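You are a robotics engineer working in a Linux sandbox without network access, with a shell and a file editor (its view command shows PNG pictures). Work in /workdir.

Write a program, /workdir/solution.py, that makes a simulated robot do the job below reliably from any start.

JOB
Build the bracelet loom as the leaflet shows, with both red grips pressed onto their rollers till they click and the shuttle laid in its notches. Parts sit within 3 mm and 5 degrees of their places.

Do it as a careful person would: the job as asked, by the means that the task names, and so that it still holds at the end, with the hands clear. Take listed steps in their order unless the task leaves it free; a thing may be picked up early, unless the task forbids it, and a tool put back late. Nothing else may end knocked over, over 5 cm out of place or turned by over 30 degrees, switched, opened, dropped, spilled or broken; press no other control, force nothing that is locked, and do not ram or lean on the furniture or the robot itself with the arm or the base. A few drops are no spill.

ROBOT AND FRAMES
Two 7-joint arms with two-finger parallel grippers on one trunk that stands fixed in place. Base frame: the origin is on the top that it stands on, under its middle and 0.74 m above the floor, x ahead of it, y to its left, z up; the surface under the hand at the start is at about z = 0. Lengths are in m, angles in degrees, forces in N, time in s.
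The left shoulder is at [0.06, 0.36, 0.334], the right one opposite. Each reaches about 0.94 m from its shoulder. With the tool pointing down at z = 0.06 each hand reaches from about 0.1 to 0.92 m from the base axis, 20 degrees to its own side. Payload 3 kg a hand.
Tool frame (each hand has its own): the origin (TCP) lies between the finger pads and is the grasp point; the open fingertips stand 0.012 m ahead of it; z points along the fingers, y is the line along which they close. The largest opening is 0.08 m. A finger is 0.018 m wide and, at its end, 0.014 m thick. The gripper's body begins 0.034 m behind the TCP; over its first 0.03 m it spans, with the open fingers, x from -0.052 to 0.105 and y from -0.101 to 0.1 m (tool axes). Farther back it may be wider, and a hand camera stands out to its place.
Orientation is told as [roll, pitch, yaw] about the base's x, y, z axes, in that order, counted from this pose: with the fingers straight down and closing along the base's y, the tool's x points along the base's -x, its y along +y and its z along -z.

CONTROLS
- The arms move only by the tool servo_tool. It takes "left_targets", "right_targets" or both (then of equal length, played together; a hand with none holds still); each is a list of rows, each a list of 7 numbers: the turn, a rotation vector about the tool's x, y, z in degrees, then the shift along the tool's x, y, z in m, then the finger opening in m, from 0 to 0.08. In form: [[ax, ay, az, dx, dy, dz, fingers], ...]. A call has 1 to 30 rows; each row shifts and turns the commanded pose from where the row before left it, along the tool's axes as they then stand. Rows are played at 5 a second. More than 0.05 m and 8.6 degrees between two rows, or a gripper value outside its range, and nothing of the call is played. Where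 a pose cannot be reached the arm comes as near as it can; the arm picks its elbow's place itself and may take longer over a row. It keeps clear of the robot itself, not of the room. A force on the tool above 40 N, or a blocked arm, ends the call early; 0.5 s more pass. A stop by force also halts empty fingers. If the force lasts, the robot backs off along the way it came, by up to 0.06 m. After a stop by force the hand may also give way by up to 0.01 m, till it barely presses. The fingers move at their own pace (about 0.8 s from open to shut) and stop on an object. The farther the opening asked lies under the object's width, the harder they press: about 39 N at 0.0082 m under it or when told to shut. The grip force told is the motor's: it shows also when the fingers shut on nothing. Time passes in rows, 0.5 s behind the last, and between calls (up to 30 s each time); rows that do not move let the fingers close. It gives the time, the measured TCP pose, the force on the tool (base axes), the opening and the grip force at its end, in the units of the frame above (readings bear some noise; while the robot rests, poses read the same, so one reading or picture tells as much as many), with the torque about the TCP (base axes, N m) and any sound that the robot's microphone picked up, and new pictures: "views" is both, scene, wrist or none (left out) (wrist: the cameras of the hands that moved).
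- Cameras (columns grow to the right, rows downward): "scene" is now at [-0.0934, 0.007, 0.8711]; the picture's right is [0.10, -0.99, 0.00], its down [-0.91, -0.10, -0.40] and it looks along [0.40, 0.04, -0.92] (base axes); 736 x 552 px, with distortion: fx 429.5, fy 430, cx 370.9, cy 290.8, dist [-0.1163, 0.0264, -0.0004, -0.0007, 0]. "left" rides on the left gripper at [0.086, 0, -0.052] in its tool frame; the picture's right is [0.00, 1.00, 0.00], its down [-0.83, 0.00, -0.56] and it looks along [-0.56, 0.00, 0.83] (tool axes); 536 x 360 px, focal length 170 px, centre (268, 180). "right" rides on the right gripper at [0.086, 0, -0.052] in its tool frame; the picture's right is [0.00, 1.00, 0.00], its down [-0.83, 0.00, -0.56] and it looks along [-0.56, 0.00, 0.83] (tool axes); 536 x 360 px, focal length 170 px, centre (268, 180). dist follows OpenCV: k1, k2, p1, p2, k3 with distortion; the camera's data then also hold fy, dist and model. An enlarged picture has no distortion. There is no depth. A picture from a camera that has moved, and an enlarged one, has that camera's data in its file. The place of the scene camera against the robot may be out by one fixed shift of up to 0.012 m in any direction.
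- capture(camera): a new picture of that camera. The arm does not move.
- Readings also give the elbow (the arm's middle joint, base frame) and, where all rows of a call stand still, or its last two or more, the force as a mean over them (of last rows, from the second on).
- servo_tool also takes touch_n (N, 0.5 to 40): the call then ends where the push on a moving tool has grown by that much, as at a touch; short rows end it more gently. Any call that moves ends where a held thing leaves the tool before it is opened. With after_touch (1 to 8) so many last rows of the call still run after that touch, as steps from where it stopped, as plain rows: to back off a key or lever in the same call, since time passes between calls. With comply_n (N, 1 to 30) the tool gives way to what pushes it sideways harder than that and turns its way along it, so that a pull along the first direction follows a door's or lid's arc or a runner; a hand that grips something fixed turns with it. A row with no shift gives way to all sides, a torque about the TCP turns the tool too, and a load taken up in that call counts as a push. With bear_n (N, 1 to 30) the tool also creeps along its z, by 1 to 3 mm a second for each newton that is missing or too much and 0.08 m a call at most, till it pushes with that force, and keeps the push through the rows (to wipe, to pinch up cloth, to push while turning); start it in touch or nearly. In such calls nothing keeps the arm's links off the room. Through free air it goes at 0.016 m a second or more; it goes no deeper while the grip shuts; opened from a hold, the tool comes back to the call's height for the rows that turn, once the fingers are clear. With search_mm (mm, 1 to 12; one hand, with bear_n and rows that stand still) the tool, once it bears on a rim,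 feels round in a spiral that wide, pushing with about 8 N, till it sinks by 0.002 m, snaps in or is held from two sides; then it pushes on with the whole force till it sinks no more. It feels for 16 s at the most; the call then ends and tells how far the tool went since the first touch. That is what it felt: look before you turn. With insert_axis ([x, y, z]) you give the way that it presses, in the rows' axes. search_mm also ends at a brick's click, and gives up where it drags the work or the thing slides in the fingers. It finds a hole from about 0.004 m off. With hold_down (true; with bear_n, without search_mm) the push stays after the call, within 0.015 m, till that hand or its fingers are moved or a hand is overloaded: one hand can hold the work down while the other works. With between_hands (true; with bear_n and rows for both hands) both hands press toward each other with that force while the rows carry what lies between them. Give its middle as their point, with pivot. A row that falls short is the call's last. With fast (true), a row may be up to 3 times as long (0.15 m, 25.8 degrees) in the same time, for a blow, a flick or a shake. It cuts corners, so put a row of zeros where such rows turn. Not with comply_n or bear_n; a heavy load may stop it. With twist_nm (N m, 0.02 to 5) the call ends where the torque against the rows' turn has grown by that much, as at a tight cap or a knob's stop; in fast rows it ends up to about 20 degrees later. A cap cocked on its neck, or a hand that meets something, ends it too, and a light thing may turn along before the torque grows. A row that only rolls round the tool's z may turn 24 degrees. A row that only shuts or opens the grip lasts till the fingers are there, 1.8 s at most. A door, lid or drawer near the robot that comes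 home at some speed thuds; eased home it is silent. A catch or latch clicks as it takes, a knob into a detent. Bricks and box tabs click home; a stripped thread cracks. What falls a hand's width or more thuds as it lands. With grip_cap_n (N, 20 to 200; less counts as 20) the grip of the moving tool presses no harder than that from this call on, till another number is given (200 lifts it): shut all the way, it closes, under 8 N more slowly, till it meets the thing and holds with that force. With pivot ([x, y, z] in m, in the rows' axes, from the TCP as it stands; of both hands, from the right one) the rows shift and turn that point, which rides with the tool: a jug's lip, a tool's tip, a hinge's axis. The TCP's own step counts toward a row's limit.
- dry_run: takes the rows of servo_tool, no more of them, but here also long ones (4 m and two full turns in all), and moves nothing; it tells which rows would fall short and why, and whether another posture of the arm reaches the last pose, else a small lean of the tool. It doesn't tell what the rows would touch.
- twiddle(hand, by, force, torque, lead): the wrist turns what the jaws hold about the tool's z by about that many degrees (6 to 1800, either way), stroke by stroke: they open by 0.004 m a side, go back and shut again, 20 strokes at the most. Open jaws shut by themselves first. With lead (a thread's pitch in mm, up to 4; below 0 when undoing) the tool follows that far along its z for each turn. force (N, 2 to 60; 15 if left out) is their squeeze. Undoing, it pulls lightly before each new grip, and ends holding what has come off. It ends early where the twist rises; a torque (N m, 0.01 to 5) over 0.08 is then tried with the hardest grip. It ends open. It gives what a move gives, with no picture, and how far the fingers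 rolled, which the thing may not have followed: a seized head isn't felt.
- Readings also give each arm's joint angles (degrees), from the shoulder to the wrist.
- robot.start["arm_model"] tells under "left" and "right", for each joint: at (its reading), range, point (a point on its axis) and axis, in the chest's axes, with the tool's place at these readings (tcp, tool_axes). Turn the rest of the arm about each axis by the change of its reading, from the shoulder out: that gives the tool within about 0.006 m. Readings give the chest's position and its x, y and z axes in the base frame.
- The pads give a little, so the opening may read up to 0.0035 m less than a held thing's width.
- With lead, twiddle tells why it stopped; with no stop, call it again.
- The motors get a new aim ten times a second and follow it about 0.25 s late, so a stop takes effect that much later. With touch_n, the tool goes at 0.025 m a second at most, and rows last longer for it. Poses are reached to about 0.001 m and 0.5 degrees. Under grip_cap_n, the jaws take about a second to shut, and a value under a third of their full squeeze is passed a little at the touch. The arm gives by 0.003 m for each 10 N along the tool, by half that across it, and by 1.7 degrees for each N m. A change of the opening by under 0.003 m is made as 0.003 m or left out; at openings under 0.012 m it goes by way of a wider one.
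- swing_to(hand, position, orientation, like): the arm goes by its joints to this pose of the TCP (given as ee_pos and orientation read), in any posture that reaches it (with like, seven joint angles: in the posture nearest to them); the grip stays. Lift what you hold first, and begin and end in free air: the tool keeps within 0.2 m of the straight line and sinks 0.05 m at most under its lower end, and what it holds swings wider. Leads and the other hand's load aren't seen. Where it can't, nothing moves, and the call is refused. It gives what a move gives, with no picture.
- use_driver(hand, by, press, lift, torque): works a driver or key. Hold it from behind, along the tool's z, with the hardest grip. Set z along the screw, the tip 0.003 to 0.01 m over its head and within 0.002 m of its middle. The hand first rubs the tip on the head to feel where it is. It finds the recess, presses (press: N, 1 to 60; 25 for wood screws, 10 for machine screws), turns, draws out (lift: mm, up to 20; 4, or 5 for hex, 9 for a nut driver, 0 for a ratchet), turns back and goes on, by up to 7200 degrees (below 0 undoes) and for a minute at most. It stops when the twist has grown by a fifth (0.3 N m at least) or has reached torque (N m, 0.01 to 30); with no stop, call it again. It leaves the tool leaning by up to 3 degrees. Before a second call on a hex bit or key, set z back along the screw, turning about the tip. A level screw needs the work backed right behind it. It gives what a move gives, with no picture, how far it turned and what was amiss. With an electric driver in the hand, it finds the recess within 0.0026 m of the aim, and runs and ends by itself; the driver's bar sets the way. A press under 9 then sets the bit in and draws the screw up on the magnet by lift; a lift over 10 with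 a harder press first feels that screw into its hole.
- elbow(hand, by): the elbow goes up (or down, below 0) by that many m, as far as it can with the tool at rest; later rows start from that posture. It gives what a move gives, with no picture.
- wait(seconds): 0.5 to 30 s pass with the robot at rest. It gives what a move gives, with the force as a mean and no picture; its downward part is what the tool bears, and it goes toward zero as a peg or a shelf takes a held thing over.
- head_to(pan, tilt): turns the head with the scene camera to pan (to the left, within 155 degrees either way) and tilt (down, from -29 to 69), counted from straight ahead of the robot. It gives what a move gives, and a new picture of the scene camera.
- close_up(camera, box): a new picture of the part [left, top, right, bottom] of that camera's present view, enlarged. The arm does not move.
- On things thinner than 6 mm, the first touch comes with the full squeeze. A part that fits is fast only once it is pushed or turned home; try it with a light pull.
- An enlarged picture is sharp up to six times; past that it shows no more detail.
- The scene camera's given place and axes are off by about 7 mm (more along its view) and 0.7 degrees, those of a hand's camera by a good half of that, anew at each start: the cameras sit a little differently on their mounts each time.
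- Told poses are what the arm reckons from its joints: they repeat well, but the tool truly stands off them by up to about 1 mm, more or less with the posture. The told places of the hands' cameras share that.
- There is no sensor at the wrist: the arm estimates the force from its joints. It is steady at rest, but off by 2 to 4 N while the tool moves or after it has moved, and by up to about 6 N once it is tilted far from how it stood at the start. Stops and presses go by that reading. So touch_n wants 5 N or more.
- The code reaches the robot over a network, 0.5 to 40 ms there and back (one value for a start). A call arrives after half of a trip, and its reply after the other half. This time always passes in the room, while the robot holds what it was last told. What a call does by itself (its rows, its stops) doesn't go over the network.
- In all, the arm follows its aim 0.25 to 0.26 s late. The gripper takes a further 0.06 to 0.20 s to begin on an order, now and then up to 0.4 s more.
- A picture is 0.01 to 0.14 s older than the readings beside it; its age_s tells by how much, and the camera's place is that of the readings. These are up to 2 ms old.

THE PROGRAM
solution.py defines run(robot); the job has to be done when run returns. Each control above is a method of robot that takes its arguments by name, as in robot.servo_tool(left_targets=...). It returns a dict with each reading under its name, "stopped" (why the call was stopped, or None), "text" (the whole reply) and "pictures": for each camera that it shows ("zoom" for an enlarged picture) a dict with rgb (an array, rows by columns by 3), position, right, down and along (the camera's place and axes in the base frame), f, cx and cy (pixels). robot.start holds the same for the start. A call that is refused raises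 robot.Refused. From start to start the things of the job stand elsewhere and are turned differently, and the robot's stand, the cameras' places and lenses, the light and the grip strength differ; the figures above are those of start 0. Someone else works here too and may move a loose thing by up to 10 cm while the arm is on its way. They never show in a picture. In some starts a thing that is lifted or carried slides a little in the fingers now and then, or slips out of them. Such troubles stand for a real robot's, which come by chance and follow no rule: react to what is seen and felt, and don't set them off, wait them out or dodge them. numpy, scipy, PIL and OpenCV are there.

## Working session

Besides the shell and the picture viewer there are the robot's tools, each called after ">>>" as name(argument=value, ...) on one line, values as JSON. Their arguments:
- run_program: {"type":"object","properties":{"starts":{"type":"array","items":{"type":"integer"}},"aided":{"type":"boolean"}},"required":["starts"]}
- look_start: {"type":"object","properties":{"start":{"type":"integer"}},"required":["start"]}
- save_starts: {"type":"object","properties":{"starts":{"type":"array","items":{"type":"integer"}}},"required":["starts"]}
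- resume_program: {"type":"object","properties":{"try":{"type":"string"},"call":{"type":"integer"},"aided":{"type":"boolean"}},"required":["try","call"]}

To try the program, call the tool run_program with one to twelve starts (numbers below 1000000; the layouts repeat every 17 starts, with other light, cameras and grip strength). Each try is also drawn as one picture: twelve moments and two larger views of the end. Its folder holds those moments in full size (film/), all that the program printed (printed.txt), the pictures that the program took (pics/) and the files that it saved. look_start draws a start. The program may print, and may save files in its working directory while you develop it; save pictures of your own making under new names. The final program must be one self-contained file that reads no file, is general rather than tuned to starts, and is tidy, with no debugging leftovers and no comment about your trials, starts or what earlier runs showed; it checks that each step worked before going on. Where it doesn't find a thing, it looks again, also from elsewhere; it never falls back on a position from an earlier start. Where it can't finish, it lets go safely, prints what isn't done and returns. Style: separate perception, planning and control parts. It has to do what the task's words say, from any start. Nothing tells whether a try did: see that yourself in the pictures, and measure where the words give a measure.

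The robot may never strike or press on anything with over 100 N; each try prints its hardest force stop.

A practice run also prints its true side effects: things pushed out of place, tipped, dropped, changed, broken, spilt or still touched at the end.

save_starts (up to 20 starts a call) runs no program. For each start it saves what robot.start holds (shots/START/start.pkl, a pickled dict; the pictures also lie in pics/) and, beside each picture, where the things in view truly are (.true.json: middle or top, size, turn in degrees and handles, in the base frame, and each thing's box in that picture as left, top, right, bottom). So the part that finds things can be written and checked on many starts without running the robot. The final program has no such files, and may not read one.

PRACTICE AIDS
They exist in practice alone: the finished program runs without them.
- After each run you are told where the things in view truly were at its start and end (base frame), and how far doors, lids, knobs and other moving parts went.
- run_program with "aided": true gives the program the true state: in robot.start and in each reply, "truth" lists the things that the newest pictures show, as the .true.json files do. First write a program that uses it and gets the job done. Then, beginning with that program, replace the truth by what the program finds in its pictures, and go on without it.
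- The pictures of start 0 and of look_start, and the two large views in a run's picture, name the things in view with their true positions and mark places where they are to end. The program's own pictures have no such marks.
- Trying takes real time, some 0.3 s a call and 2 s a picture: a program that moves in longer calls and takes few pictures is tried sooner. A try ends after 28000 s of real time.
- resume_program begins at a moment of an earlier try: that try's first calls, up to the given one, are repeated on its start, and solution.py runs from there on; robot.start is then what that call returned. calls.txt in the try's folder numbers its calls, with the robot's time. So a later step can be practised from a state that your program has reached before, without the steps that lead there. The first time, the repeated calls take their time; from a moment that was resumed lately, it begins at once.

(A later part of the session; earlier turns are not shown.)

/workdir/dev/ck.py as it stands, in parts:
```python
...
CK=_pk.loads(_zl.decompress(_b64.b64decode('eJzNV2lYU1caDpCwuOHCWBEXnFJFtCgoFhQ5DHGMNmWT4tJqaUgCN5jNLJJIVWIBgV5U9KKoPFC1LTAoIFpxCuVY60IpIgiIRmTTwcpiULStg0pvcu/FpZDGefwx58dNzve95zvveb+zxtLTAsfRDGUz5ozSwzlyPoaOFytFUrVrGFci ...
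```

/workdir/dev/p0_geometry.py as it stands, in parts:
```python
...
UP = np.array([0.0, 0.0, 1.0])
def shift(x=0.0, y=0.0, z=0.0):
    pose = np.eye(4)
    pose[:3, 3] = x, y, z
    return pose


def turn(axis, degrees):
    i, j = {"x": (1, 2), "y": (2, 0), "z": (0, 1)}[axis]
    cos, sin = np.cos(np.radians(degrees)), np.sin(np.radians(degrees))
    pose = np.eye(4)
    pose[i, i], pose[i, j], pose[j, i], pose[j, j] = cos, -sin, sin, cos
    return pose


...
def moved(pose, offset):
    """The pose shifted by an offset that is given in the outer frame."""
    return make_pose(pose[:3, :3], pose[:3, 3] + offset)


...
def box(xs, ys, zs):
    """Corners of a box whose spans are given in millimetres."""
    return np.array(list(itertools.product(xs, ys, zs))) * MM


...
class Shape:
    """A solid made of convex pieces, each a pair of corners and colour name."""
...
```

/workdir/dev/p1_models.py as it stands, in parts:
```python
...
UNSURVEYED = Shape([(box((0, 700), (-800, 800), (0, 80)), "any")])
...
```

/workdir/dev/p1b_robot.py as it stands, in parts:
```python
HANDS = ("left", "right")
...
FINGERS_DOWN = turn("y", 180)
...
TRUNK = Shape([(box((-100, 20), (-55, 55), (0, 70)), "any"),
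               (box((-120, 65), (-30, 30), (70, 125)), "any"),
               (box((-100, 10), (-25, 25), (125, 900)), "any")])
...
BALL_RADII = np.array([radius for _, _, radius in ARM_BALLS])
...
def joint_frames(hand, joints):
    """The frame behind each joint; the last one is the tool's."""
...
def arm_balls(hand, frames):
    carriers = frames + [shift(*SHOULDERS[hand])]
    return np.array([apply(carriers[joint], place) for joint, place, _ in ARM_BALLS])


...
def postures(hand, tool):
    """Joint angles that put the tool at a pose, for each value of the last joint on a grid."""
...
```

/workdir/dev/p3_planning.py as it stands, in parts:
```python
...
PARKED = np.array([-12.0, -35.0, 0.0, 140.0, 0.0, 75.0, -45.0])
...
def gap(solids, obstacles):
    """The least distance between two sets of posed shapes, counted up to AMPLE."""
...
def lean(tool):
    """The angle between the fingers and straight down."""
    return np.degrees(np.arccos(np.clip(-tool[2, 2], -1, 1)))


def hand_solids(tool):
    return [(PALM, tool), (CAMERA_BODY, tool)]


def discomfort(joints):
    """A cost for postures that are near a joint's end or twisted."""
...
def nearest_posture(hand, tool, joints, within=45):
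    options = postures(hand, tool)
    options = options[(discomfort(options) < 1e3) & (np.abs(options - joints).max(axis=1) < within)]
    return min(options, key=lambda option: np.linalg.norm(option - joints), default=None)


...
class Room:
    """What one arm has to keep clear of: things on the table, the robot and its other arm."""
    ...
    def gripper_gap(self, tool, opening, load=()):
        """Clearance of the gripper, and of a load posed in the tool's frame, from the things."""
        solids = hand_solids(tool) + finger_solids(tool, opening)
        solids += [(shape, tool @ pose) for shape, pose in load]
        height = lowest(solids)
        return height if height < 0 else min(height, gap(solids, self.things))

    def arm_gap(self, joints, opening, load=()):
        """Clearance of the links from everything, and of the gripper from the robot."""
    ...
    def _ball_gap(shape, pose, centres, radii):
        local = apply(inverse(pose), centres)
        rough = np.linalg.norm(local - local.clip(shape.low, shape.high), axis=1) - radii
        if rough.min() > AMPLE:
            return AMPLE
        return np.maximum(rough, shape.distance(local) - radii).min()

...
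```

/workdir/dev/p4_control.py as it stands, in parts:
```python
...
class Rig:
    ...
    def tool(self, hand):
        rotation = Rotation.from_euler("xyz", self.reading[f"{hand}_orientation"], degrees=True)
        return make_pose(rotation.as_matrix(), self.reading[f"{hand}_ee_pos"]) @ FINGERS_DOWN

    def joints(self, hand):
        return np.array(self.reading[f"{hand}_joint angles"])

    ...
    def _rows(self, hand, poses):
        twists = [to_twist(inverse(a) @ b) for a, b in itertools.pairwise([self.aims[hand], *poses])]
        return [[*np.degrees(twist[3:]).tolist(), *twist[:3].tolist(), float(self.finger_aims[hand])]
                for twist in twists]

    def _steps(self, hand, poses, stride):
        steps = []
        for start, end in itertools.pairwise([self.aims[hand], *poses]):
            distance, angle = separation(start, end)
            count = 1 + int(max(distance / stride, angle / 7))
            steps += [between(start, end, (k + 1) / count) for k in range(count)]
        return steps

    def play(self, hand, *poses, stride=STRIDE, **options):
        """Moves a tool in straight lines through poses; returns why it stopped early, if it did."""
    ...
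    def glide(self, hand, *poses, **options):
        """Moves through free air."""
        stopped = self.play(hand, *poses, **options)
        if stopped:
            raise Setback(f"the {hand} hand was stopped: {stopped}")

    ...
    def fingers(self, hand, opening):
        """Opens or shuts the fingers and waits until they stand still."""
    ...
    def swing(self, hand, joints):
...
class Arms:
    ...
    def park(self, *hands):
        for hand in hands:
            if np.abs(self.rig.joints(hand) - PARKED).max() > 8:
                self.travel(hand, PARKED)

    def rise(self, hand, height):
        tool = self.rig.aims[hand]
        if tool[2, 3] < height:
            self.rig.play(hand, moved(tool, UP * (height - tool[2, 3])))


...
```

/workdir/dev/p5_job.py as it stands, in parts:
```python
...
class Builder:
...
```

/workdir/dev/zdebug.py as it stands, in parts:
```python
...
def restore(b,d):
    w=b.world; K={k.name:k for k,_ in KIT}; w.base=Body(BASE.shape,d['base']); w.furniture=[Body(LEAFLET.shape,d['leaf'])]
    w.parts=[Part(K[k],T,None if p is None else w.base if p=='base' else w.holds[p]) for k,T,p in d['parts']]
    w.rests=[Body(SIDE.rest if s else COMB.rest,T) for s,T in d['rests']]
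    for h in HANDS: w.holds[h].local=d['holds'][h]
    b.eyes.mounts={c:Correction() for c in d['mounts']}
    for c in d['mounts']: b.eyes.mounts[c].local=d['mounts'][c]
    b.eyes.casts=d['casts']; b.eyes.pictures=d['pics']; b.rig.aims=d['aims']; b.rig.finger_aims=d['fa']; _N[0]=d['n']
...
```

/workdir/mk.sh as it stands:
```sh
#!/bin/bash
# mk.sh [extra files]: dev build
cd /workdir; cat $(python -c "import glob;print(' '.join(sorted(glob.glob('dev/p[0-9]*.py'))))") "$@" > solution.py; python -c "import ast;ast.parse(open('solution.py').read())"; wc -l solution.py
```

>>> resume_program(try="008_start20", call=58)

```text
start 20: the program ran to its end; ended at 88 s after 10 calls; force stops 0; side effects: loom side is still touched; picture: runs/009_start20/film.png
truly, at the start (base frame, m): loom base middle [0.233, 0.06, 0.011], turned 76.0 degrees; loom side middle [0.418, 0.403, 0.04], turned -100.0 degrees; warp roller middle [0.413, -0.329, 0.013], turned -80.0 degrees; warp comb middle [0.322, -0.223, 0.022], turned -86.0 degrees; loom side middle [0.482, 0.392, 0.04], turned -100.0 degrees; warp roller middle [0.301, -0.42, 0.013], turned -70.0 degrees; warp comb middle [0.372, -0.219, 0.022], turned -86.0 degrees; heddle middle [0.427, -0.216, 0.042], turned -86.0 degrees; shuttle middle [0.243, 0.286, 0.009], turned 146.0 degrees; roller grip middle [0.414, -0.086, 0.011], turned 111.0 degrees; roller grip middle [0.341, -0.499, 0.011], turned -50.0 degrees; leaflet middle [0.634, 0.05, 0.133], turned -90.0 degrees; parts rest middle [0.375, -0.219, 0.009], turned -86.0 degrees; parts rest middle [0.45, 0.397, 0.014], turned -100.0 degrees
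truly, at the end (base frame, m): loom base middle [0.233, 0.06, 0.011], turned 76.0 degrees; loom side middle [0.293, 0.076, 0.152], turned 104.0 degrees; warp roller middle [0.413, -0.329, 0.013], turned -80.0 degrees; warp comb middle [0.322, -0.223, 0.022], turned -86.0 degrees; loom side middle [0.527, 0.269, 0.038], turned -102.0 degrees; warp roller middle [0.301, -0.42, 0.013], turned -70.0 degrees; warp comb middle [0.372, -0.219, 0.022], turned -86.0 degrees; heddle middle [0.427, -0.216, 0.042], turned -86.0 degrees; shuttle middle [0.243, 0.286, 0.009], turned 146.0 degrees; roller grip middle [0.414, -0.086, 0.011], turned 111.0 degrees; roller grip middle [0.341, -0.499, 0.011], turned -50.0 degrees; parts rest middle [0.375, -0.219, 0.009], turned -86.0 degrees; leaflet middle [0.639, 0.048, 0.133], turned -91.0 degrees; parts rest middle [0.504, 0.319, 0.014], turned -102.0 degrees
direct swing_to was refused: it found no way there; nothing moved
back ok 75.3 [  -8.    -5.4    1.4  163.6    0.3   21.5 -106.4] time_s: 75.3|left_ee_pos: [0.4186, 0.4017, 0.1241]|left_orientation: [0.3, 0.1, 
q2 ok 78.5 [ -44.3   11.    89.2  138.1  -40.8   57.2 -155.3] time_s: 78.5|left_ee_pos: [0.4227, 0.0821, 0.2019]|left_orientation: [-22.2, -7.
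q3 ok 79.9 [ -51.1   33.2  101.8  151.4  -49.    59.6 -166.3] time_s: 79.9|left_ee_pos: [0.2927, 0.074, 0.1657]|left_orientation: [-4.4, -11.9
B swing_to was refused: it found no way there; nothing moved
low0.08 ok 82.0 [-14.8  10.1  -4.3 153.3   3.2  16.6 -22.3] time_s: 82.0|left_ee_pos: [0.2929, 0.0738, 0.1657]|left_orientation: [-4.5, -12.
low0.04 ok 83.0 [-13.2  18.   -4.7 151.6   8.8  10.5 -26.5] time_s: 83.0|left_ee_pos: [0.2929, 0.0739, 0.1657]|left_orientation: [-4.5, -12.
low0.02 ok 83.8 [-14.5  21.9  -3.2 150.5   9.9   7.6 -27.4] time_s: 83.8|left_ee_pos: [0.2928, 0.0738, 0.1657]|left_orientation: [-4.5, -12.
r1 ok 86.1 [ -6.    9.9  -0.2 160.   -0.8   9.9 -95.5] time_s: 86.1|left_ee_pos: [0.2928, 0.0738, 0.1657]|left_orientation: [-4.5, -12.
r2 through heddle ok 88.1 [ 19.5  18.3  13.2 145.1 -13.7  17.8 -44.9] time_s: 88.1|left_ee_pos: [0.2928, 0.0739, 0.1657]|left_orientation: [-4.5, -12.
```

```bash
cd /workdir; cat > dev/e6.py <<'E'
def run(robot):
    b=Builder(robot); restore(b,CK); rig,w=b.rig,b.world; h='left'
    def sw(tag,q,h='left'):
        try: rig.swing(h,np.array(q,float)); print(tag,'ok',rig.joints(h)); return True
        except Setback as e: print(tag,str(e)[20:],q)
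    def dry(tag,T): print(tag,robot.dry_run(left_targets=rig._rows(h,rig._steps(h,[T],.03)))['text'][:200])
    A=rig.joints(h); B=np.array([-50.505,39.371,100.202,165.797,-64.439,43.79,-175.]); TB=joint_frames(h,B)[-1]; TA=rig.aims[h]
    for load in (1,0):
        rig.glide(h,moved(TA,.1*UP)); A2=rig.joints(h)
        sw('q2',[ -44.589,9.177,89.358,138.345,-39.254,56.214,-156.481])
        sw('q3',[ -51.955,30.671,102.812,151.652,-47.106,58.05,-167.741])
        dry('dryB',TB); dry('dryseat',moved(TB,-.07*UP))
        for dx in (0,.01,.02,.04,.06):
            if sw(f'B+{dx}',nearest_posture(h,moved(TB,(dx,0,0)),B)): break
        if load:
            print(rig.play(h,TB),rig.joints(h))
            if not sw('q3',[ -51.955,30.671,102.812,151.652,-47.106,58.05,-167.741]): rig.glide(h,moved(TB,(.1,0,.05)))
            sw('q2',[ -44.589,9.177,89.358,138.345,-39.254,56.214,-156.481]); sw('A2',A2)
            rig.glide(h,TA,moved(TA,-.03*UP)); rig.play(h,moved(TA,-.07*UP),touch_n=8); rig.fingers(h,.035)
    for x in (0.17,0.15,0.13,0.11): dry(f'x{x}',moved(TB,(x-.189,-.05,-.07)))
E
./mk.sh dev/zdebug.py dev/ck.py dev/e6.py
```

```text
1665 solution.py
```

>>> resume_program(try="008_start20", call=58)

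```text
start 20: the program ran to its end; ended at 103 s after 29 calls; force stops 0; side effects: none; picture: runs/010_start20/film.png
truly, at the start (base frame, m): loom base middle [0.233, 0.06, 0.011], turned 76.0 degrees; loom side middle [0.418, 0.403, 0.04], turned -100.0 degrees; warp roller middle [0.413, -0.329, 0.013], turned -80.0 degrees; warp comb middle [0.322, -0.223, 0.022], turned -86.0 degrees; loom side middle [0.482, 0.392, 0.04], turned -100.0 degrees; warp roller middle [0.301, -0.42, 0.013], turned -70.0 degrees; warp comb middle [0.372, -0.219, 0.022], turned -86.0 degrees; heddle middle [0.427, -0.216, 0.042], turned -86.0 degrees; shuttle middle [0.243, 0.286, 0.009], turned 146.0 degrees; roller grip middle [0.414, -0.086, 0.011], turned 111.0 degrees; roller grip middle [0.341, -0.499, 0.011], turned -50.0 degrees; leaflet middle [0.634, 0.05, 0.133], turned -90.0 degrees; parts rest middle [0.375, -0.219, 0.009], turned -86.0 degrees; parts rest middle [0.45, 0.397, 0.014], turned -100.0 degrees
truly, at the end (base frame, m): loom base middle [0.233, 0.06, 0.011], turned 76.0 degrees; loom side middle [0.419, 0.403, 0.04], turned -100.0 degrees; warp roller middle [0.413, -0.329, 0.013], turned -80.0 degrees; warp comb middle [0.322, -0.223, 0.022], turned -86.0 degrees; loom side middle [0.483, 0.392, 0.04], turned -100.0 degrees; warp roller middle [0.301, -0.42, 0.013], turned -70.0 degrees; warp comb middle [0.372, -0.219, 0.022], turned -86.0 degrees; heddle middle [0.427, -0.216, 0.042], turned -86.0 degrees; shuttle middle [0.243, 0.286, 0.009], turned 146.0 degrees; roller grip middle [0.414, -0.086, 0.011], turned 111.0 degrees; roller grip middle [0.341, -0.499, 0.011], turned -50.0 degrees; parts rest middle [0.375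, -0.219, 0.009], turned -86.0 degrees; leaflet middle [0.634, 0.05, 0.133], turned -90.0 degrees; parts rest middle [0.451, 0.397, 0.014], turned -100.0 degrees
q2 ok [ -44.5   10.9   89.5  138.1  -40.7   57.3 -155. ]
q3 ok [ -51.    33.1  101.7  151.5  -49.1   59.5 -166.4]
dryB every row is in reach
dryseat every row is in reach
B+0 : it found no way there; nothing moved [ -50.505   39.371  100.202  165.797  -64.439   43.79  -175.   ]
B+0.01 : it found no way there; nothing moved [ -51.241   38.404   99.842  165.155  -63.631   43.088 -177.   ]
B+0.02 : it found no way there; nothing moved [ -50.64    41.572   97.699  164.022  -66.1     45.991 -177.   ]
B+0.04 ok [ -51.5   40.4   96.5  162.5  -64.9   45.3 -180.4]
None [ -55.    30.3  106.3  167.   -55.7   36.  -180.5]
q3 ok [ -50.8   32.8  101.8  151.4  -49.1   59.8 -166.1]
q2 ok [ -44.4   10.8   89.4  138.2  -41.2   57.2 -155.2]
A2 ok [  -8.   -23.4    1.3  160.6    0.8   42.3 -107.3]
q2 ok [ -44.6   11.1   89.6  138.2  -41.    57.3 -155.3]
q3 ok [ -50.8   33.   101.7  151.4  -49.4   59.7 -166.1]
dryB every row is in reach
dryseat every row is in reach
B+0 : it found no way there; nothing moved [ -50.505   39.371  100.202  165.797  -64.439   43.79  -175.   ]
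B+0.01 : it found no way there; nothing moved [ -51.241   38.404   99.842  165.155  -63.631   43.088 -177.   ]
B+0.02 : it found no way there; nothing moved [ -50.64    41.572   97.699  164.022  -66.1     45.991 -177.   ]
B+0.04 ok [ -51.3   40.5   96.5  162.4  -65.4   45.4 -180.4]
x0.17 every row is in reach
x0.15 every row is in reach
x0.13 every row is in reach
x0.11 every row is in reach
```

```bash
cd /workdir; cat > dev/e6.py <<'E'
def run(robot):
    b=Builder(robot); restore(b,CK); rig,w=b.rig,b.world; h='right'
    def sw(q):
        try: rig.swing(h,np.array(q,float)); print('ok',q,rig.joints(h)); return True
        except Setback as e: print('NO',q,str(e)[20:])
    for q4 in (163,165,168,171): sw([-12,-20,0,q4,0,50,-45])
    for q4 in (40,25): sw([-20,-30,0,q4+40,0,50,-45])
    for q7 in (105,112,117,-195,-202,-207): sw([-12,-20,0,140,0,50,q7])
    for q5 in (150,157,162): sw([-12,-20,0,120,q5,20,-45])
    for q6 in (-20,-26,-31): sw([-12,0,0,120,0,q6,-45])
    sw(PARKED)
    for q4 in (160,164,168): sw([-50.5,39.4,100.2,q4,-64.4,60,-175.])
    for q4 in (160,164,168): sw([-50.5,39.4,100.2,q4,-64.4,44,-90.])
    for q4 in (160,164,168): sw([-50.5,39.4,100.2,q4,-64.4,44,-175.])
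    for q4 in (160,164,168): sw([-70.5,39.4,100.2,q4,-64.4,44,-175.])
E
./mk.sh dev/zdebug.py dev/ck.py dev/e6.py; python - <<'E'
import pickle
print(pickle.load(open('/workdir/shots/0/start.pkl','rb'))['arm_model']['right']['range'])
E
```

```text
1660 solution.py
[[-164.0, 164.0], [-99.0, 99.0], [-164.0, 164.0], [6.0, 174.0], [-164.0, 164.0], [-33.0, 179.0], [-209.0, 119.0]]
```

>>> resume_program(try="008_start20", call=58)

```text
start 20: the program ran to its end; ended at 129 s after 31 calls; force stops 0; side effects: loom side is still touched; picture: runs/011_start20/film.png
truly, at the start (base frame, m): loom base middle [0.233, 0.06, 0.011], turned 76.0 degrees; loom side middle [0.418, 0.403, 0.04], turned -100.0 degrees; warp roller middle [0.413, -0.329, 0.013], turned -80.0 degrees; warp comb middle [0.322, -0.223, 0.022], turned -86.0 degrees; loom side middle [0.482, 0.392, 0.04], turned -100.0 degrees; warp roller middle [0.301, -0.42, 0.013], turned -70.0 degrees; warp comb middle [0.372, -0.219, 0.022], turned -86.0 degrees; heddle middle [0.427, -0.216, 0.042], turned -86.0 degrees; shuttle middle [0.243, 0.286, 0.009], turned 146.0 degrees; roller grip middle [0.414, -0.086, 0.011], turned 111.0 degrees; roller grip middle [0.341, -0.499, 0.011], turned -50.0 degrees; leaflet middle [0.634, 0.05, 0.133], turned -90.0 degrees; parts rest middle [0.375, -0.219, 0.009], turned -86.0 degrees; parts rest middle [0.45, 0.397, 0.014], turned -100.0 degrees
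truly, at the end (base frame, m): loom base middle [0.233, 0.06, 0.011], turned 76.0 degrees; loom side middle [0.419, 0.402, 0.11], turned -100.0 degrees; warp roller middle [0.413, -0.329, 0.013], turned -80.0 degrees; warp comb middle [0.322, -0.223, 0.022], turned -86.0 degrees; loom side middle [0.483, 0.392, 0.04], turned -100.0 degrees; warp roller middle [0.301, -0.42, 0.013], turned -70.0 degrees; warp comb middle [0.372, -0.219, 0.022], turned -86.0 degrees; heddle middle [0.427, -0.216, 0.042], turned -86.0 degrees; shuttle middle [0.243, 0.286, 0.009], turned 146.0 degrees; roller grip middle [0.414, -0.086, 0.011], turned 111.0 degrees; roller grip middle [0.341, -0.499, 0.011], turned -50.0 degrees; parts rest middle [0.451, 0.397, 0.014], turned -100.0 degrees; parts rest middle [0.375, -0.219, 0.009], turned -86.0 degrees; leaflet middle [0.634, 0.05, 0.133], turned -90.0 degrees
.  -20.2  -2.3 165.2  -1.   49.6 -44.5]
ok [-12, -20, 0, 168, 0, 50, -45] [ -9.9 -20.   -2.4 168.1  -1.1  49.9 -44.4]
ok [-12, -20, 0, 171, 0, 50, -45] [-11.7 -20.1  -0.5 171.2  -0.2  49.8 -45.2]
ok [-20, -30, 0, 80, 0, 50, -45] [-19.8 -30.    0.   80.   -0.3  49.9 -44.7]
ok [-20, -30, 0, 65, 0, 50, -45] [-19.2 -29.8  -0.2  64.5  -0.9  50.6 -44.6]
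ok [-12, -20, 0, 140, 0, 50, 105] [-13.3 -20.1   1.2 140.1   0.6  49.8 104.4]
ok [-12, -20, 0, 140, 0, 50, 112] [-14.5 -20.    2.5 140.    0.8  50.1 111.5]
ok [-12, -20, 0, 140, 0, 50, 117] [-13.  -19.9   0.9 140.    0.4  50.1 116.5]
ok [-12, -20, 0, 140, 0, 50, -195] [ -11.6  -20.    -0.5  140.    -0.1   49.9 -194.8]
ok [-12, -20, 0, 140, 0, 50, -202] [ -12.2  -20.     0.2  140.     0.2   49.9 -202.4]
ok [-12, -20, 0, 140, 0, 50, -207] [ -11.3  -20.    -0.6  140.    -0.2   50.  -207. ]
ok [-12, -20, 0, 120, 150, 20, -45] [-12.6 -20.    0.6 120.  150.   20.  -44.6]
ok [-12, -20, 0, 120, 157, 20, -45] [-13.7 -20.    1.5 120.1 157.3  20.1 -44.9]
ok [-12, -20, 0, 120, 162, 20, -45] [-13.9 -20.    1.7 120.2 161.5  20.5 -43.7]
ok [-12, 0, 0, 120, 0, -20, -45] [  78.   -25.8  -84.5  104.6 -118.8   11.    49.7]
ok [-12, 0, 0, 120, 0, -26, -45] [  74.4  -23.7  -80.4  102.9 -135.1   11.1   67.6]
ok [-12, 0, 0, 120, 0, -31, -45] [  73.7  -30.5  -75.4  104.8 -141.5   17.    67.5]
ok [-12. -35.   0. 140.   0.  75. -45.] [-11.  -35.   -0.7 140.   -0.7  75.  -44.6]
ok [-50.5, 39.4, 100.2, 160, -64.4, 60, -175.0] [ -50.    40.6   99.7  159.9  -65.2   60.9 -174.6]
NO [-50.5, 39.4, 100.2, 164, -64.4, 60, -175.0] : it found no way there; nothing moved
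NO [-50.5, 39.4, 100.2, 168, -64.4, 60, -175.0] : it found no way there; nothing moved
ok [-50.5, 39.4, 100.2, 160, -64.4, 44, -90.0] [-50.3  39.9  99.9 160.  -64.7  44.4 -89.7]
NO [-50.5, 39.4, 100.2, 164, -64.4, 44, -90.0] : it found no way there; nothing moved
NO [-50.5, 39.4, 100.2, 168, -64.4, 44, -90.0] : it found no way there; nothing moved
ok [-50.5, 39.4, 100.2, 160, -64.4, 44, -175.0] [ -50.1   41.1   99.6  160.   -66.1   45.2 -174. ]
NO [-50.5, 39.4, 100.2, 164, -64.4, 44, -175.0] : it found no way there; nothing moved
NO [-50.5, 39.4, 100.2, 168, -64.4, 44, -175.0] : it found no way there; nothing moved
ok [-70.5, 39.4, 100.2, 160, -64.4, 44, -175.0] [ -70.    41.2   99.6  159.9  -65.8   45.5 -174.4]
NO [-70.5, 39.4, 100.2, 164, -64.4, 44, -175.0] : it found no way there; nothing moved
NO [-70.5, 39.4, 100.2, 168, -64.4, 44, -175.0] : it found no way there; nothing moved
```

```bash
cd /workdir; cat > dev/e7.py <<'E'
def run(robot):
    b=Builder(robot); rig,w=b.rig,b.world; h='right'
    for k in HANDS: b.arms.rise(k,.36)
    b.arms.park(*HANDS)
    seed=int(robot.start['left_ee_pos'][0]*1e4); rng=np.random.default_rng(seed); mode=seed%2
    things=[(UNSURVEYED,np.eye(4)),(Shape([(box((480,900),(-400,400),(0,300)),'any')]),np.eye(4))]
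    if mode:
        P=postures('left',shift(.3,.06,.16)@turn('z',rng.uniform(-180,0))@FINGERS_DOWN); rig.swing('left',P[discomfort(P).argmin()])
    room=Room(h,things,rig.joints('left')); bare=Room(h,[],rig.joints('left')); D=[]
    while len(D)<170:
        q0=rig.joints(h); q=q0+rng.normal(0,[14,8,14,5,14,8,25])
        if mode: q[0]+=3
        else: q[3]+=1
        if discomfort(q)>12: continue
        T=joint_frames(h,q)[-1]
        if lean(T)>60 or T[2,3]>max(.25,rig.tool(h)[2,3]-.01) or T[0,3]<.1 or T[1,3]<-.65: continue
        if min(room.gripper_gap(joint_frames(h,p)[-1],.08) for p in np.linspace(q0,q,5)[1:])<.02: continue
        g=bare.arm_gap(q,.08)
        if g<-0.005 or (g>=.03 and rng.random()<.7): continue
        try: rig.swing(h,q); r=np.abs(rig.joints(h)-q).max()
        except Setback as e: r=999 if 'refused' in str(e) else 555
        D.append((q0,q,rig.joints('left'),r))
    _pk.dump(D,open('walk.pkl','wb')); print(mode,sum(d[3]>15 for d in D))
E
./mk.sh dev/zdebug.py dev/e7.py
```

```text
1665 solution.py
```

>>> run_program(starts=[0,1,3,5,8,2], aided=true)

```text
start 0: the program ran to its end; ended at 201 s after 174 calls; force stops 0; side effects: none; picture: runs/012_start0/film.png
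truly, at the start (base frame, m): loom base middle [0.225, 0.032, 0.011], turned 176.0 degrees; loom side middle [0.391, 0.31, 0.04], turned -69.0 degrees; warp roller middle [0.326, -0.308, 0.013], turned -105.0 degrees; warp comb middle [0.323, -0.193, 0.022], turned -78.0 degrees; loom side middle [0.451, 0.333, 0.04], turned -69.0 degrees; warp roller middle [0.369, -0.399, 0.013], turned -98.0 degrees; warp comb middle [0.372, -0.183, 0.022], turned -78.0 degrees; heddle middle [0.426, -0.171, 0.042], turned -78.0 degrees; shuttle middle [0.075, 0.21, 0.009], turned -38.0 degrees; roller grip middle [0.247, -0.089, 0.011], turned -89.0 degrees; roller grip middle [0.149, -0.113, 0.011], turned 160.0 degrees; leaflet middle [0.634, 0.05, 0.133], turned -90.0 degrees; parts rest middle [0.421, 0.321, 0.014], turned -69.0 degrees; parts rest middle [0.374, -0.182, 0.009], turned -78.0 degrees
truly, at the end (base frame, m): loom base middle [0.225, 0.032, 0.011], turned 176.0 degrees; loom side middle [0.391, 0.31, 0.04], turned -69.0 degrees; warp roller middle [0.326, -0.308, 0.013], turned -105.0 degrees; warp comb middle [0.323, -0.193, 0.022], turned -78.0 degrees; loom side middle [0.451, 0.333, 0.04], turned -69.0 degrees; warp roller middle [0.369, -0.399, 0.013], turned -98.0 degrees; warp comb middle [0.372, -0.183, 0.022], turned -78.0 degrees; heddle middle [0.426, -0.171, 0.042], turned -78.0 degrees; shuttle middle [0.075, 0.21, 0.009], turned -38.0 degrees; roller grip middle [0.247, -0.089, 0.011], turned -89.0 degrees; roller grip middle [0.149, -0.113, 0.011], turned 160.0 degrees; parts rest middle [0.374, -0.182, 0.009], turned -78.0 degrees; parts rest middle [0.421, 0.321, 0.014], turned -69.0 degrees
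0 35

start 1: the program ran to its end; ended at 233 s after 174 calls; force stops 0; side effects: none; picture: runs/012_start1/film.png
truly, at the start (base frame, m): loom base middle [0.346, -0.077, 0.011], turned -94.0 degrees; loom side middle [0.421, 0.219, 0.04], turned -94.0 degrees; warp roller middle [0.302, -0.42, 0.013], turned -82.0 degrees; warp comb middle [0.342, -0.301, 0.022], turned -92.0 degrees; loom side middle [0.486, 0.215, 0.04], turned -94.0 degrees; warp roller middle [0.507, -0.443, 0.013], turned -97.0 degrees; warp comb middle [0.392, -0.303, 0.022], turned -92.0 degrees; heddle middle [0.447, -0.305, 0.042], turned -92.0 degrees; shuttle middle [0.206, 0.253, 0.009], turned 84.0 degrees; roller grip middle [0.419, -0.524, 0.011], turned -82.0 degrees; roller grip middle [0.223, -0.103, 0.011], turned 77.0 degrees; leaflet middle [0.614, -0.157, 0.133], turned -87.0 degrees; parts rest middle [0.394, -0.303, 0.009], turned -92.0 degrees; parts rest middle [0.453, 0.217, 0.014], turned -94.0 degrees
truly, at the end (base frame, m): loom base middle [0.346, -0.077, 0.011], turned -94.0 degrees; loom side middle [0.421, 0.219, 0.04], turned -94.0 degrees; loom side middle [0.486, 0.215, 0.04], turned -94.0 degrees; warp roller middle [0.507, -0.443, 0.013], turned -97.0 degrees; warp comb middle [0.392, -0.303, 0.022], turned -92.0 degrees; heddle middle [0.447, -0.305, 0.042], turned -92.0 degrees; shuttle middle [0.206, 0.253, 0.009], turned 84.0 degrees; roller grip middle [0.223, -0.103, 0.011], turned 77.0 degrees; parts rest middle [0.394, -0.303, 0.009], turned -92.0 degrees; parts rest middle [0.453, 0.217, 0.014], turned -94.0 degrees; leaflet middle [0.614, -0.157, 0.133], turned -87.0 degrees
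0 2

start 3: the program ran to its end; ended at 221 s after 175 calls; force stops 0; side effects: none; picture: runs/012_start3/film.png
truly, at the start (base frame, m): loom base middle [0.233, 0.06, 0.011], turned 76.0 degrees; loom side middle [0.418, 0.403, 0.04], turned -100.0 degrees; warp roller middle [0.413, -0.329, 0.013], turned -80.0 degrees; warp comb middle [0.322, -0.223, 0.022], turned -86.0 degrees; loom side middle [0.483, 0.392, 0.04], turned -100.0 degrees; warp roller middle [0.301, -0.42, 0.013], turned -70.0 degrees; warp comb middle [0.372, -0.219, 0.022], turned -86.0 degrees; heddle middle [0.427, -0.216, 0.042], turned -86.0 degrees; shuttle middle [0.243, 0.286, 0.009], turned 146.0 degrees; roller grip middle [0.414, -0.086, 0.011], turned 111.0 degrees; roller grip middle [0.341, -0.499, 0.011], turned -50.0 degrees; leaflet middle [0.634, 0.05, 0.133], turned -90.0 degrees; parts rest middle [0.45, 0.397, 0.014], turned -100.0 degrees; parts rest middle [0.375, -0.219, 0.009], turned -86.0 degrees
truly, at the end (base frame, m): loom base middle [0.233, 0.06, 0.011], turned 76.0 degrees; loom side middle [0.418, 0.403, 0.04], turned -100.0 degrees; warp roller middle [0.413, -0.329, 0.013], turned -80.0 degrees; warp comb middle [0.322, -0.223, 0.022], turned -86.0 degrees; loom side middle [0.483, 0.392, 0.04], turned -100.0 degrees; warp roller middle [0.301, -0.42, 0.013], turned -70.0 degrees; warp comb middle [0.372, -0.219, 0.022], turned -86.0 degrees; heddle middle [0.427, -0.216, 0.042], turned -86.0 degrees; shuttle middle [0.243, 0.286, 0.009], turned 146.0 degrees; roller grip middle [0.414, -0.086, 0.011], turned 111.0 degrees; roller grip middle [0.341, -0.499, 0.011], turned -50.0 degrees; parts rest middle [0.375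, -0.219, 0.009], turned -86.0 degrees; leaflet middle [0.634, 0.05, 0.133], turned -90.0 degrees; parts rest middle [0.45, 0.397, 0.014], turned -100.0 degrees
1 14

start 5: the program ran to its end; ended at 227 s after 175 calls; force stops 0; side effects: none; picture: runs/012_start5/film.png
truly, at the start (base frame, m): loom base middle [0.369, 0.035, 0.011], turned -78.0 degrees; loom side middle [0.41, 0.343, 0.04], turned -97.0 degrees; warp roller middle [0.421, -0.325, 0.013], turned -87.0 degrees; warp comb middle [0.368, -0.221, 0.022], turned -86.0 degrees; loom side middle [0.475, 0.335, 0.04], turned -97.0 degrees; warp roller middle [0.405, -0.421, 0.013], turned -86.0 degrees; warp comb middle [0.418, -0.218, 0.022], turned -86.0 degrees; heddle middle [0.472, -0.214, 0.042], turned -86.0 degrees; shuttle middle [0.189, 0.043, 0.009], turned 32.0 degrees; roller grip middle [0.167, -0.203, 0.011], turned -143.0 degrees; roller grip middle [0.212, -0.312, 0.011], turned -16.0 degrees; leaflet middle [0.626, 0.046, 0.133], turned -89.0 degrees; parts rest middle [0.443, 0.339, 0.014], turned -97.0 degrees; parts rest middle [0.42, -0.218, 0.009], turned -86.0 degrees
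truly, at the end (base frame, m): loom base middle [0.369, 0.035, 0.011], turned -78.0 degrees; loom side middle [0.41, 0.343, 0.04], turned -97.0 degrees; warp roller middle [0.421, -0.325, 0.013], turned -87.0 degrees; loom side middle [0.475, 0.335, 0.04], turned -97.0 degrees; warp comb middle [0.418, -0.218, 0.022], turned -86.0 degrees; heddle middle [0.472, -0.214, 0.042], turned -86.0 degrees; shuttle middle [0.189, 0.043, 0.009], turned 32.0 degrees; roller grip middle [0.167, -0.203, 0.011], turned -143.0 degrees; roller grip middle [0.212, -0.312, 0.011], turned -16.0 degrees; leaflet middle [0.626, 0.046, 0.133], turned -89.0 degrees; parts rest middle [0.42, -0.218, 0.009], turned -86.0 degrees; parts rest middle [0.443, 0.339, 0.014], turned -97.0 degrees
1 27

start 8: the program ran to its end; ended at 235 s after 174 calls; force stops 0; side effects: none; picture: runs/012_start8/film.png
truly, at the start (base frame, m): loom base middle [0.255, -0.031, 0.011], turned -62.0 degrees; loom side middle [0.386, 0.271, 0.04], turned -81.0 degrees; warp roller middle [0.413, -0.42, 0.013], turned -94.0 degrees; warp comb middle [0.33, -0.321, 0.022], turned -93.0 degrees; loom side middle [0.45, 0.282, 0.04], turned -81.0 degrees; warp roller middle [0.233, -0.409, 0.013], turned -102.0 degrees; warp comb middle [0.38, -0.323, 0.022], turned -93.0 degrees; heddle middle [0.434, -0.326, 0.042], turned -93.0 degrees; shuttle middle [0.246, 0.268, 0.009], turned -67.0 degrees; roller grip middle [0.44, -0.198, 0.011], turned 39.0 degrees; roller grip middle [0.382, -0.602, 0.011], turned 166.0 degrees; leaflet middle [0.611, -0.041, 0.133], turned -90.0 degrees; parts rest middle [0.382, -0.323, 0.009], turned -93.0 degrees
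truly, at the end (base frame, m): loom base middle [0.255, -0.031, 0.011], turned -62.0 degrees; loom side middle [0.386, 0.271, 0.04], turned -81.0 degrees; warp roller middle [0.413, -0.42, 0.013], turned -94.0 degrees; warp comb middle [0.33, -0.321, 0.022], turned -93.0 degrees; loom side middle [0.45, 0.282, 0.04], turned -81.0 degrees; warp roller middle [0.233, -0.409, 0.013], turned -102.0 degrees; warp comb middle [0.38, -0.323, 0.022], turned -93.0 degrees; shuttle middle [0.246, 0.268, 0.009], turned -67.0 degrees; roller grip middle [0.382, -0.602, 0.011], turned 166.0 degrees; parts rest middle [0.418, 0.277, 0.014], turned -81.0 degrees; leaflet middle [0.611, -0.041, 0.133], turned -90.0 degrees
0 2

start 2: the program ran to its end; ended at 231 s after 174 calls; force stops 0; side effects: none; picture: runs/012_start2/film.png
truly, at the start (base frame, m): loom base middle [0.311, 0.144, 0.011], turned 173.0 degrees; loom side middle [0.413, 0.439, 0.04], turned -100.0 degrees; warp roller middle [0.273, -0.238, 0.013], turned -91.0 degrees; warp comb middle [0.38, -0.12, 0.022], turned -100.0 degrees; loom side middle [0.477, 0.428, 0.04], turned -100.0 degrees; warp roller middle [0.411, -0.299, 0.013], turned -114.0 degrees; warp comb middle [0.43, -0.128, 0.022], turned -100.0 degrees; heddle middle [0.484, -0.137, 0.042], turned -100.0 degrees; shuttle middle [0.263, 0.34, 0.009], turned 38.0 degrees; roller grip middle [0.197, -0.045, 0.011], turned 17.0 degrees; roller grip middle [0.319, 0.018, 0.011], turned -22.0 degrees; leaflet middle [0.634, 0.15, 0.133], turned -90.0 degrees; parts rest middle [0.445, 0.434, 0.014], turned -100.0 degrees; parts rest middle [0.432, -0.129, 0.009], turned -100.0 degrees
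truly, at the end (base frame, m): loom base middle [0.311, 0.144, 0.011], turned 173.0 degrees; loom side middle [0.413, 0.439, 0.04], turned -100.0 degrees; warp comb middle [0.38, -0.12, 0.022], turned -100.0 degrees; loom side middle [0.477, 0.428, 0.04], turned -100.0 degrees; warp roller middle [0.411, -0.299, 0.013], turned -114.0 degrees; warp comb middle [0.43, -0.128, 0.022], turned -100.0 degrees; heddle middle [0.484, -0.137, 0.042], turned -100.0 degrees; shuttle middle [0.263, 0.34, 0.009], turned 38.0 degrees; roller grip middle [0.197, -0.045, 0.011], turned 17.0 degrees; roller grip middle [0.319, 0.018, 0.011], turned -22.0 degrees; parts rest middle [0.445, 0.434, 0.014], turned -100.0 degrees; parts rest middle [0.432, -0.129, 0.009], turned -100.0 degrees
0 7
```

```bash
cd /workdir; cat > dev/t_walk.py <<'E'
exec(open('dev/common.py').read())
D=[d for f in sorted(glob.glob('runs/012_*/walk.pkl')) for d in pickle.load(open(f,'rb'))]
for q4,r in((160,0),(164,999),(168,999)): D.append((PARKED,np.array([-50.5,39.4,100.2,q4,-64.4,44,-175.]),PARKED,r))
D.append((PARKED,np.array([-51.3,40.5,96.5,162.4,-65.4,45.4,-180.]),PARKED,0))
D.append((PARKED,np.array([-12,-20,0,171,0,50,-45.]),PARKED,0)); D.append((PARKED,np.array([-12,0,0,120,0,-20,-45.]),PARKED,100))
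rows=[]
for q0,q,ql,r in D:
    room=Room('right',[],ql); fr=joint_frames('right',q); B=arm_balls('right',fr); R=BALL_RADII[:,None]+BALL_RADII
    own=np.linalg.norm(B[:,None]-B,axis=-1)-R; oth=(np.linalg.norm(B[:,None]-room.other_balls,axis=-1)-R).min()
    tr=min(room._ball_gap(TRUNK,np.eye(4),B[8:],BALL_RADII[8:]),gap(hand_solids(fr[-1]),[(TRUNK,np.eye(4))]))
    hand=min(room._ball_gap(s,p,B[:8],BALL_RADII[:8]) for s,p in hand_solids(fr[-1]))
    o=own[15:,:8]; ij=np.unravel_index(o.argmin(),o.shape)
    rows.append([r,room.arm_gap(q,.08)*1e3,o.min()*1e3,ij[0]+15,ij[1],own[13:15,:6].min()*1e3,hand*1e3,oth*1e3,tr*1e3,*q])
A=np.array(rows); bad=A[:,0]>15
np.set_printoptions(precision=0,threshold=1e5)
print('r gap own i j fore hand other trunk q'); b=A[bad]; print(b[np.argsort(-b[:,1])][:48].round().astype(int))
for lo in range(-5,35,5): m=(A[:,1]>=lo)&(A[:,1]<lo+5); print(lo,m.sum(),bad[m].sum())
for c in (2,5,6,7,8): print(c,np.sort(A[~bad,c])[:25].round())
print('q6',np.sort(A[~bad,14])[:25].round())
E
python dev/t_walk.py
```

```text
r gap own i j fore hand other trunk q
[[  19   30  146   15    4  162   30  204   30   34   -1   19  151  -90  -11   11]
 [ 999   30   33   15    4   53   30  262   30  -50   39  100  164  -64   44 -175]
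 [ 100   30  331   18    7  297   30  453   30  -12    0    0  120    0  -20  -45]
 [ 999   30   33   15    5   56   30   86   30   97   -9  -86  163 -116  -12  -60]
 [ 999   27   27   15    5   56   30  473   30   45  -33  -91  163  -85    8 -130]
 [ 999   27   27   15    5   56   30  459   30   25  -34  -78  164  -97    6  -88]
 [ 999   25   52   16    5   46   30  419   30  103   15 -105  166   32   82   -5]
 [ 999   24   24   15    5   48   30  455   30   18  -40  -82  165  -70   27  -89]
 [ 999   23   53   15    4   55   30   54   30   22   -8   42  169  -20   72  -18]
 [ 999   22   22   15    4   39   30  215   30   13  -21   61  168  -44   46  -55]
 [ 999   21   21   15    4   44   30   70   30   -2  -12   51  169  -50   61    3]
 [ 999   20   20   15    5   40   30  459   30   26  -50  -87  166  -61   19  -32]
 [ 999   19   19   15    5   39   30   97   30  101  -15  -89  167 -120  -18  -78]
 [ 999   17   17   15    5   38   30  167   30   73  -37  -64  168 -129   33   -2]
 [ 999   17   17   15    5   35   30  455   30   18  -47  -97  167  -54    0  -57]
 [ 999   17   41   21    5   50   17  453   30  -14  -68  -75  165  -35   91  -53]
 [ 999   17   21   15    5   50   30   27   30   92  -19  -61  166 -112   25  -38]
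 [ 999   17   17   15    5   35   30  463   30   32  -36  -84  167  -60    7 -107]
 [ 999   17   17   15    5   45   30  459   30   26  -32  -80  166  -83    2  -98]
 [ 999   16   16   15    5   43   30  455   30   19  -32  -88  166  -74    5 -110]
 [ 999   16   89   18    4  115   30   46   30   18  -18   17  162 -114  -13 -163]
 [ 999   15   15   15    4   47   30   99   30    8  -12   37  171  -71   49  -43]
 [ 999   15   15   15    5   41   30  116   30   67  -23  -54  169 -123    2   -2]
 [ 999   14   14   15    5   32   30  476   30   49  -20 -111  169  -48  -30 -118]
 [ 999   14   41   16    5   37   14  262   30   96   59 -109  168   36   88   -8]
 [ 999   14   14   15    5   33   30  461   30   30  -22  -70  169  -66   13  -73]
 [ 999   14   83   16    4  104   30   15   21   49  -10   32  161  133    6   -6]
 [ 999   13   30   22    5   45   13  302   30  124   43 -123  168   53  100   43]
 [ 999   13   13   15    5   31   30  455   30   17  -36  -88  168  -58   12 -117]
 [ 999   12   12   15    4   32   30  265   30  -50   39  100  168  -64   44 -175]
 [ 999   12   82   16    5  112   30   76   30   61   -8  -16  163   88   32   46]
 [ 999   11   21   16    5   29   11  290   14  110   45 -108  169   52   98  -55]
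 [ 999   11   11   15    5   35   30  456   30   20  -23  -66  168  -76    3 -117]
 [ 999   11   11   15    5   27   30  452   30    7  -35  -86  169  -57   15  -67]
 [ 999   10   50   22    5   73   20  281   10  118   49 -117  162   44  100   51]
 [ 999   10   10   15    5   41   30  115   30   51  -14  -42  171 -113    4  -42]
 [ 999    9   86   16    4  107   30   11    9   44  -12   40  159  131   12  -44]
 [ 999    9    9   15    5   35   30  452   30    9  -29  -61  169  -83    9 -122]
 [ 999    9   42   15    5   37    9  451   30    2  -50  -53  170  -41  100   -6]
 [ 999    8    8   15    5   36   30  457   30   21  -40  -75  168  -81    7  -93]
 [ 999    8   78   15    5   56    8  454   30   14  -19  -33  170  -25   83   15]
 [ 999    8   14   15    5   27   30   53   30   91  -25  -72  170  -58    0 -110]
 [ 999    7   12   15    5   39   30   29   30  116   -3  -86  166  -77  -16 -118]
 [ 999    6   86   16    4  114   30   14    6   47  -10   37  158   95   25  -36]
 [ 999    6  106   16    5  132   30   12   30   74   -6  -12  159   85   21 -118]
 [ 999    6    6   15    5   21   30  466   30   37  -45 -109  171  -46   -6  -69]
 [ 999    6    6   15    5   23   30  452   30    9  -34  -83  169  -61   15 -108]
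 [ 999    5   65   15    5   60    5  452   30    4  -52  -58  165  -37   98   28]]
-5 70 27
0 85 15
5 89 13
10 98 13
15 81 10
20 80 5
25 94 3
30 429 4
2 [-5. -4. -4. -2. -0.  0.  1.  2.  3.  4.  4.  4.  5.  6.  6.  6.  7.  7.  7.  7.  8.  8.  8.  8.  9.]
5 [13. 13. 14. 14. 14. 15. 15. 17. 17. 19. 20. 21. 21. 22. 22. 23. 23. 23. 24. 24. 24. 24. 24. 24. 24.]
6 [ 5.  6.  6.  7. 10. 10. 11. 11. 12. 12. 13. 13. 13. 14. 14. 15. 16. 16. 16. 16. 17. 17. 20. 20. 21.]
7 [-4. -4. -2. -0.  0.  1.  1.  2.  2.  2.  2.  3.  3.  4.  4.  4.  4.  4.  5.  5.  6.  7.  7.  8.  8.]
8 [-5. -4. -4. -4. -3. -3. -3. -3. -3. -3. -3. -2. -2. -2. -2. -2. -2. -1. -1. -1. -1. -0. -0. -0. -0.]
q6 [-29. -25. -25. -25. -25. -25. -23. -22. -21. -20. -20. -18. -18. -18. -18. -18. -17. -17. -17. -17. -16. -16. -16. -14. -14.]
```

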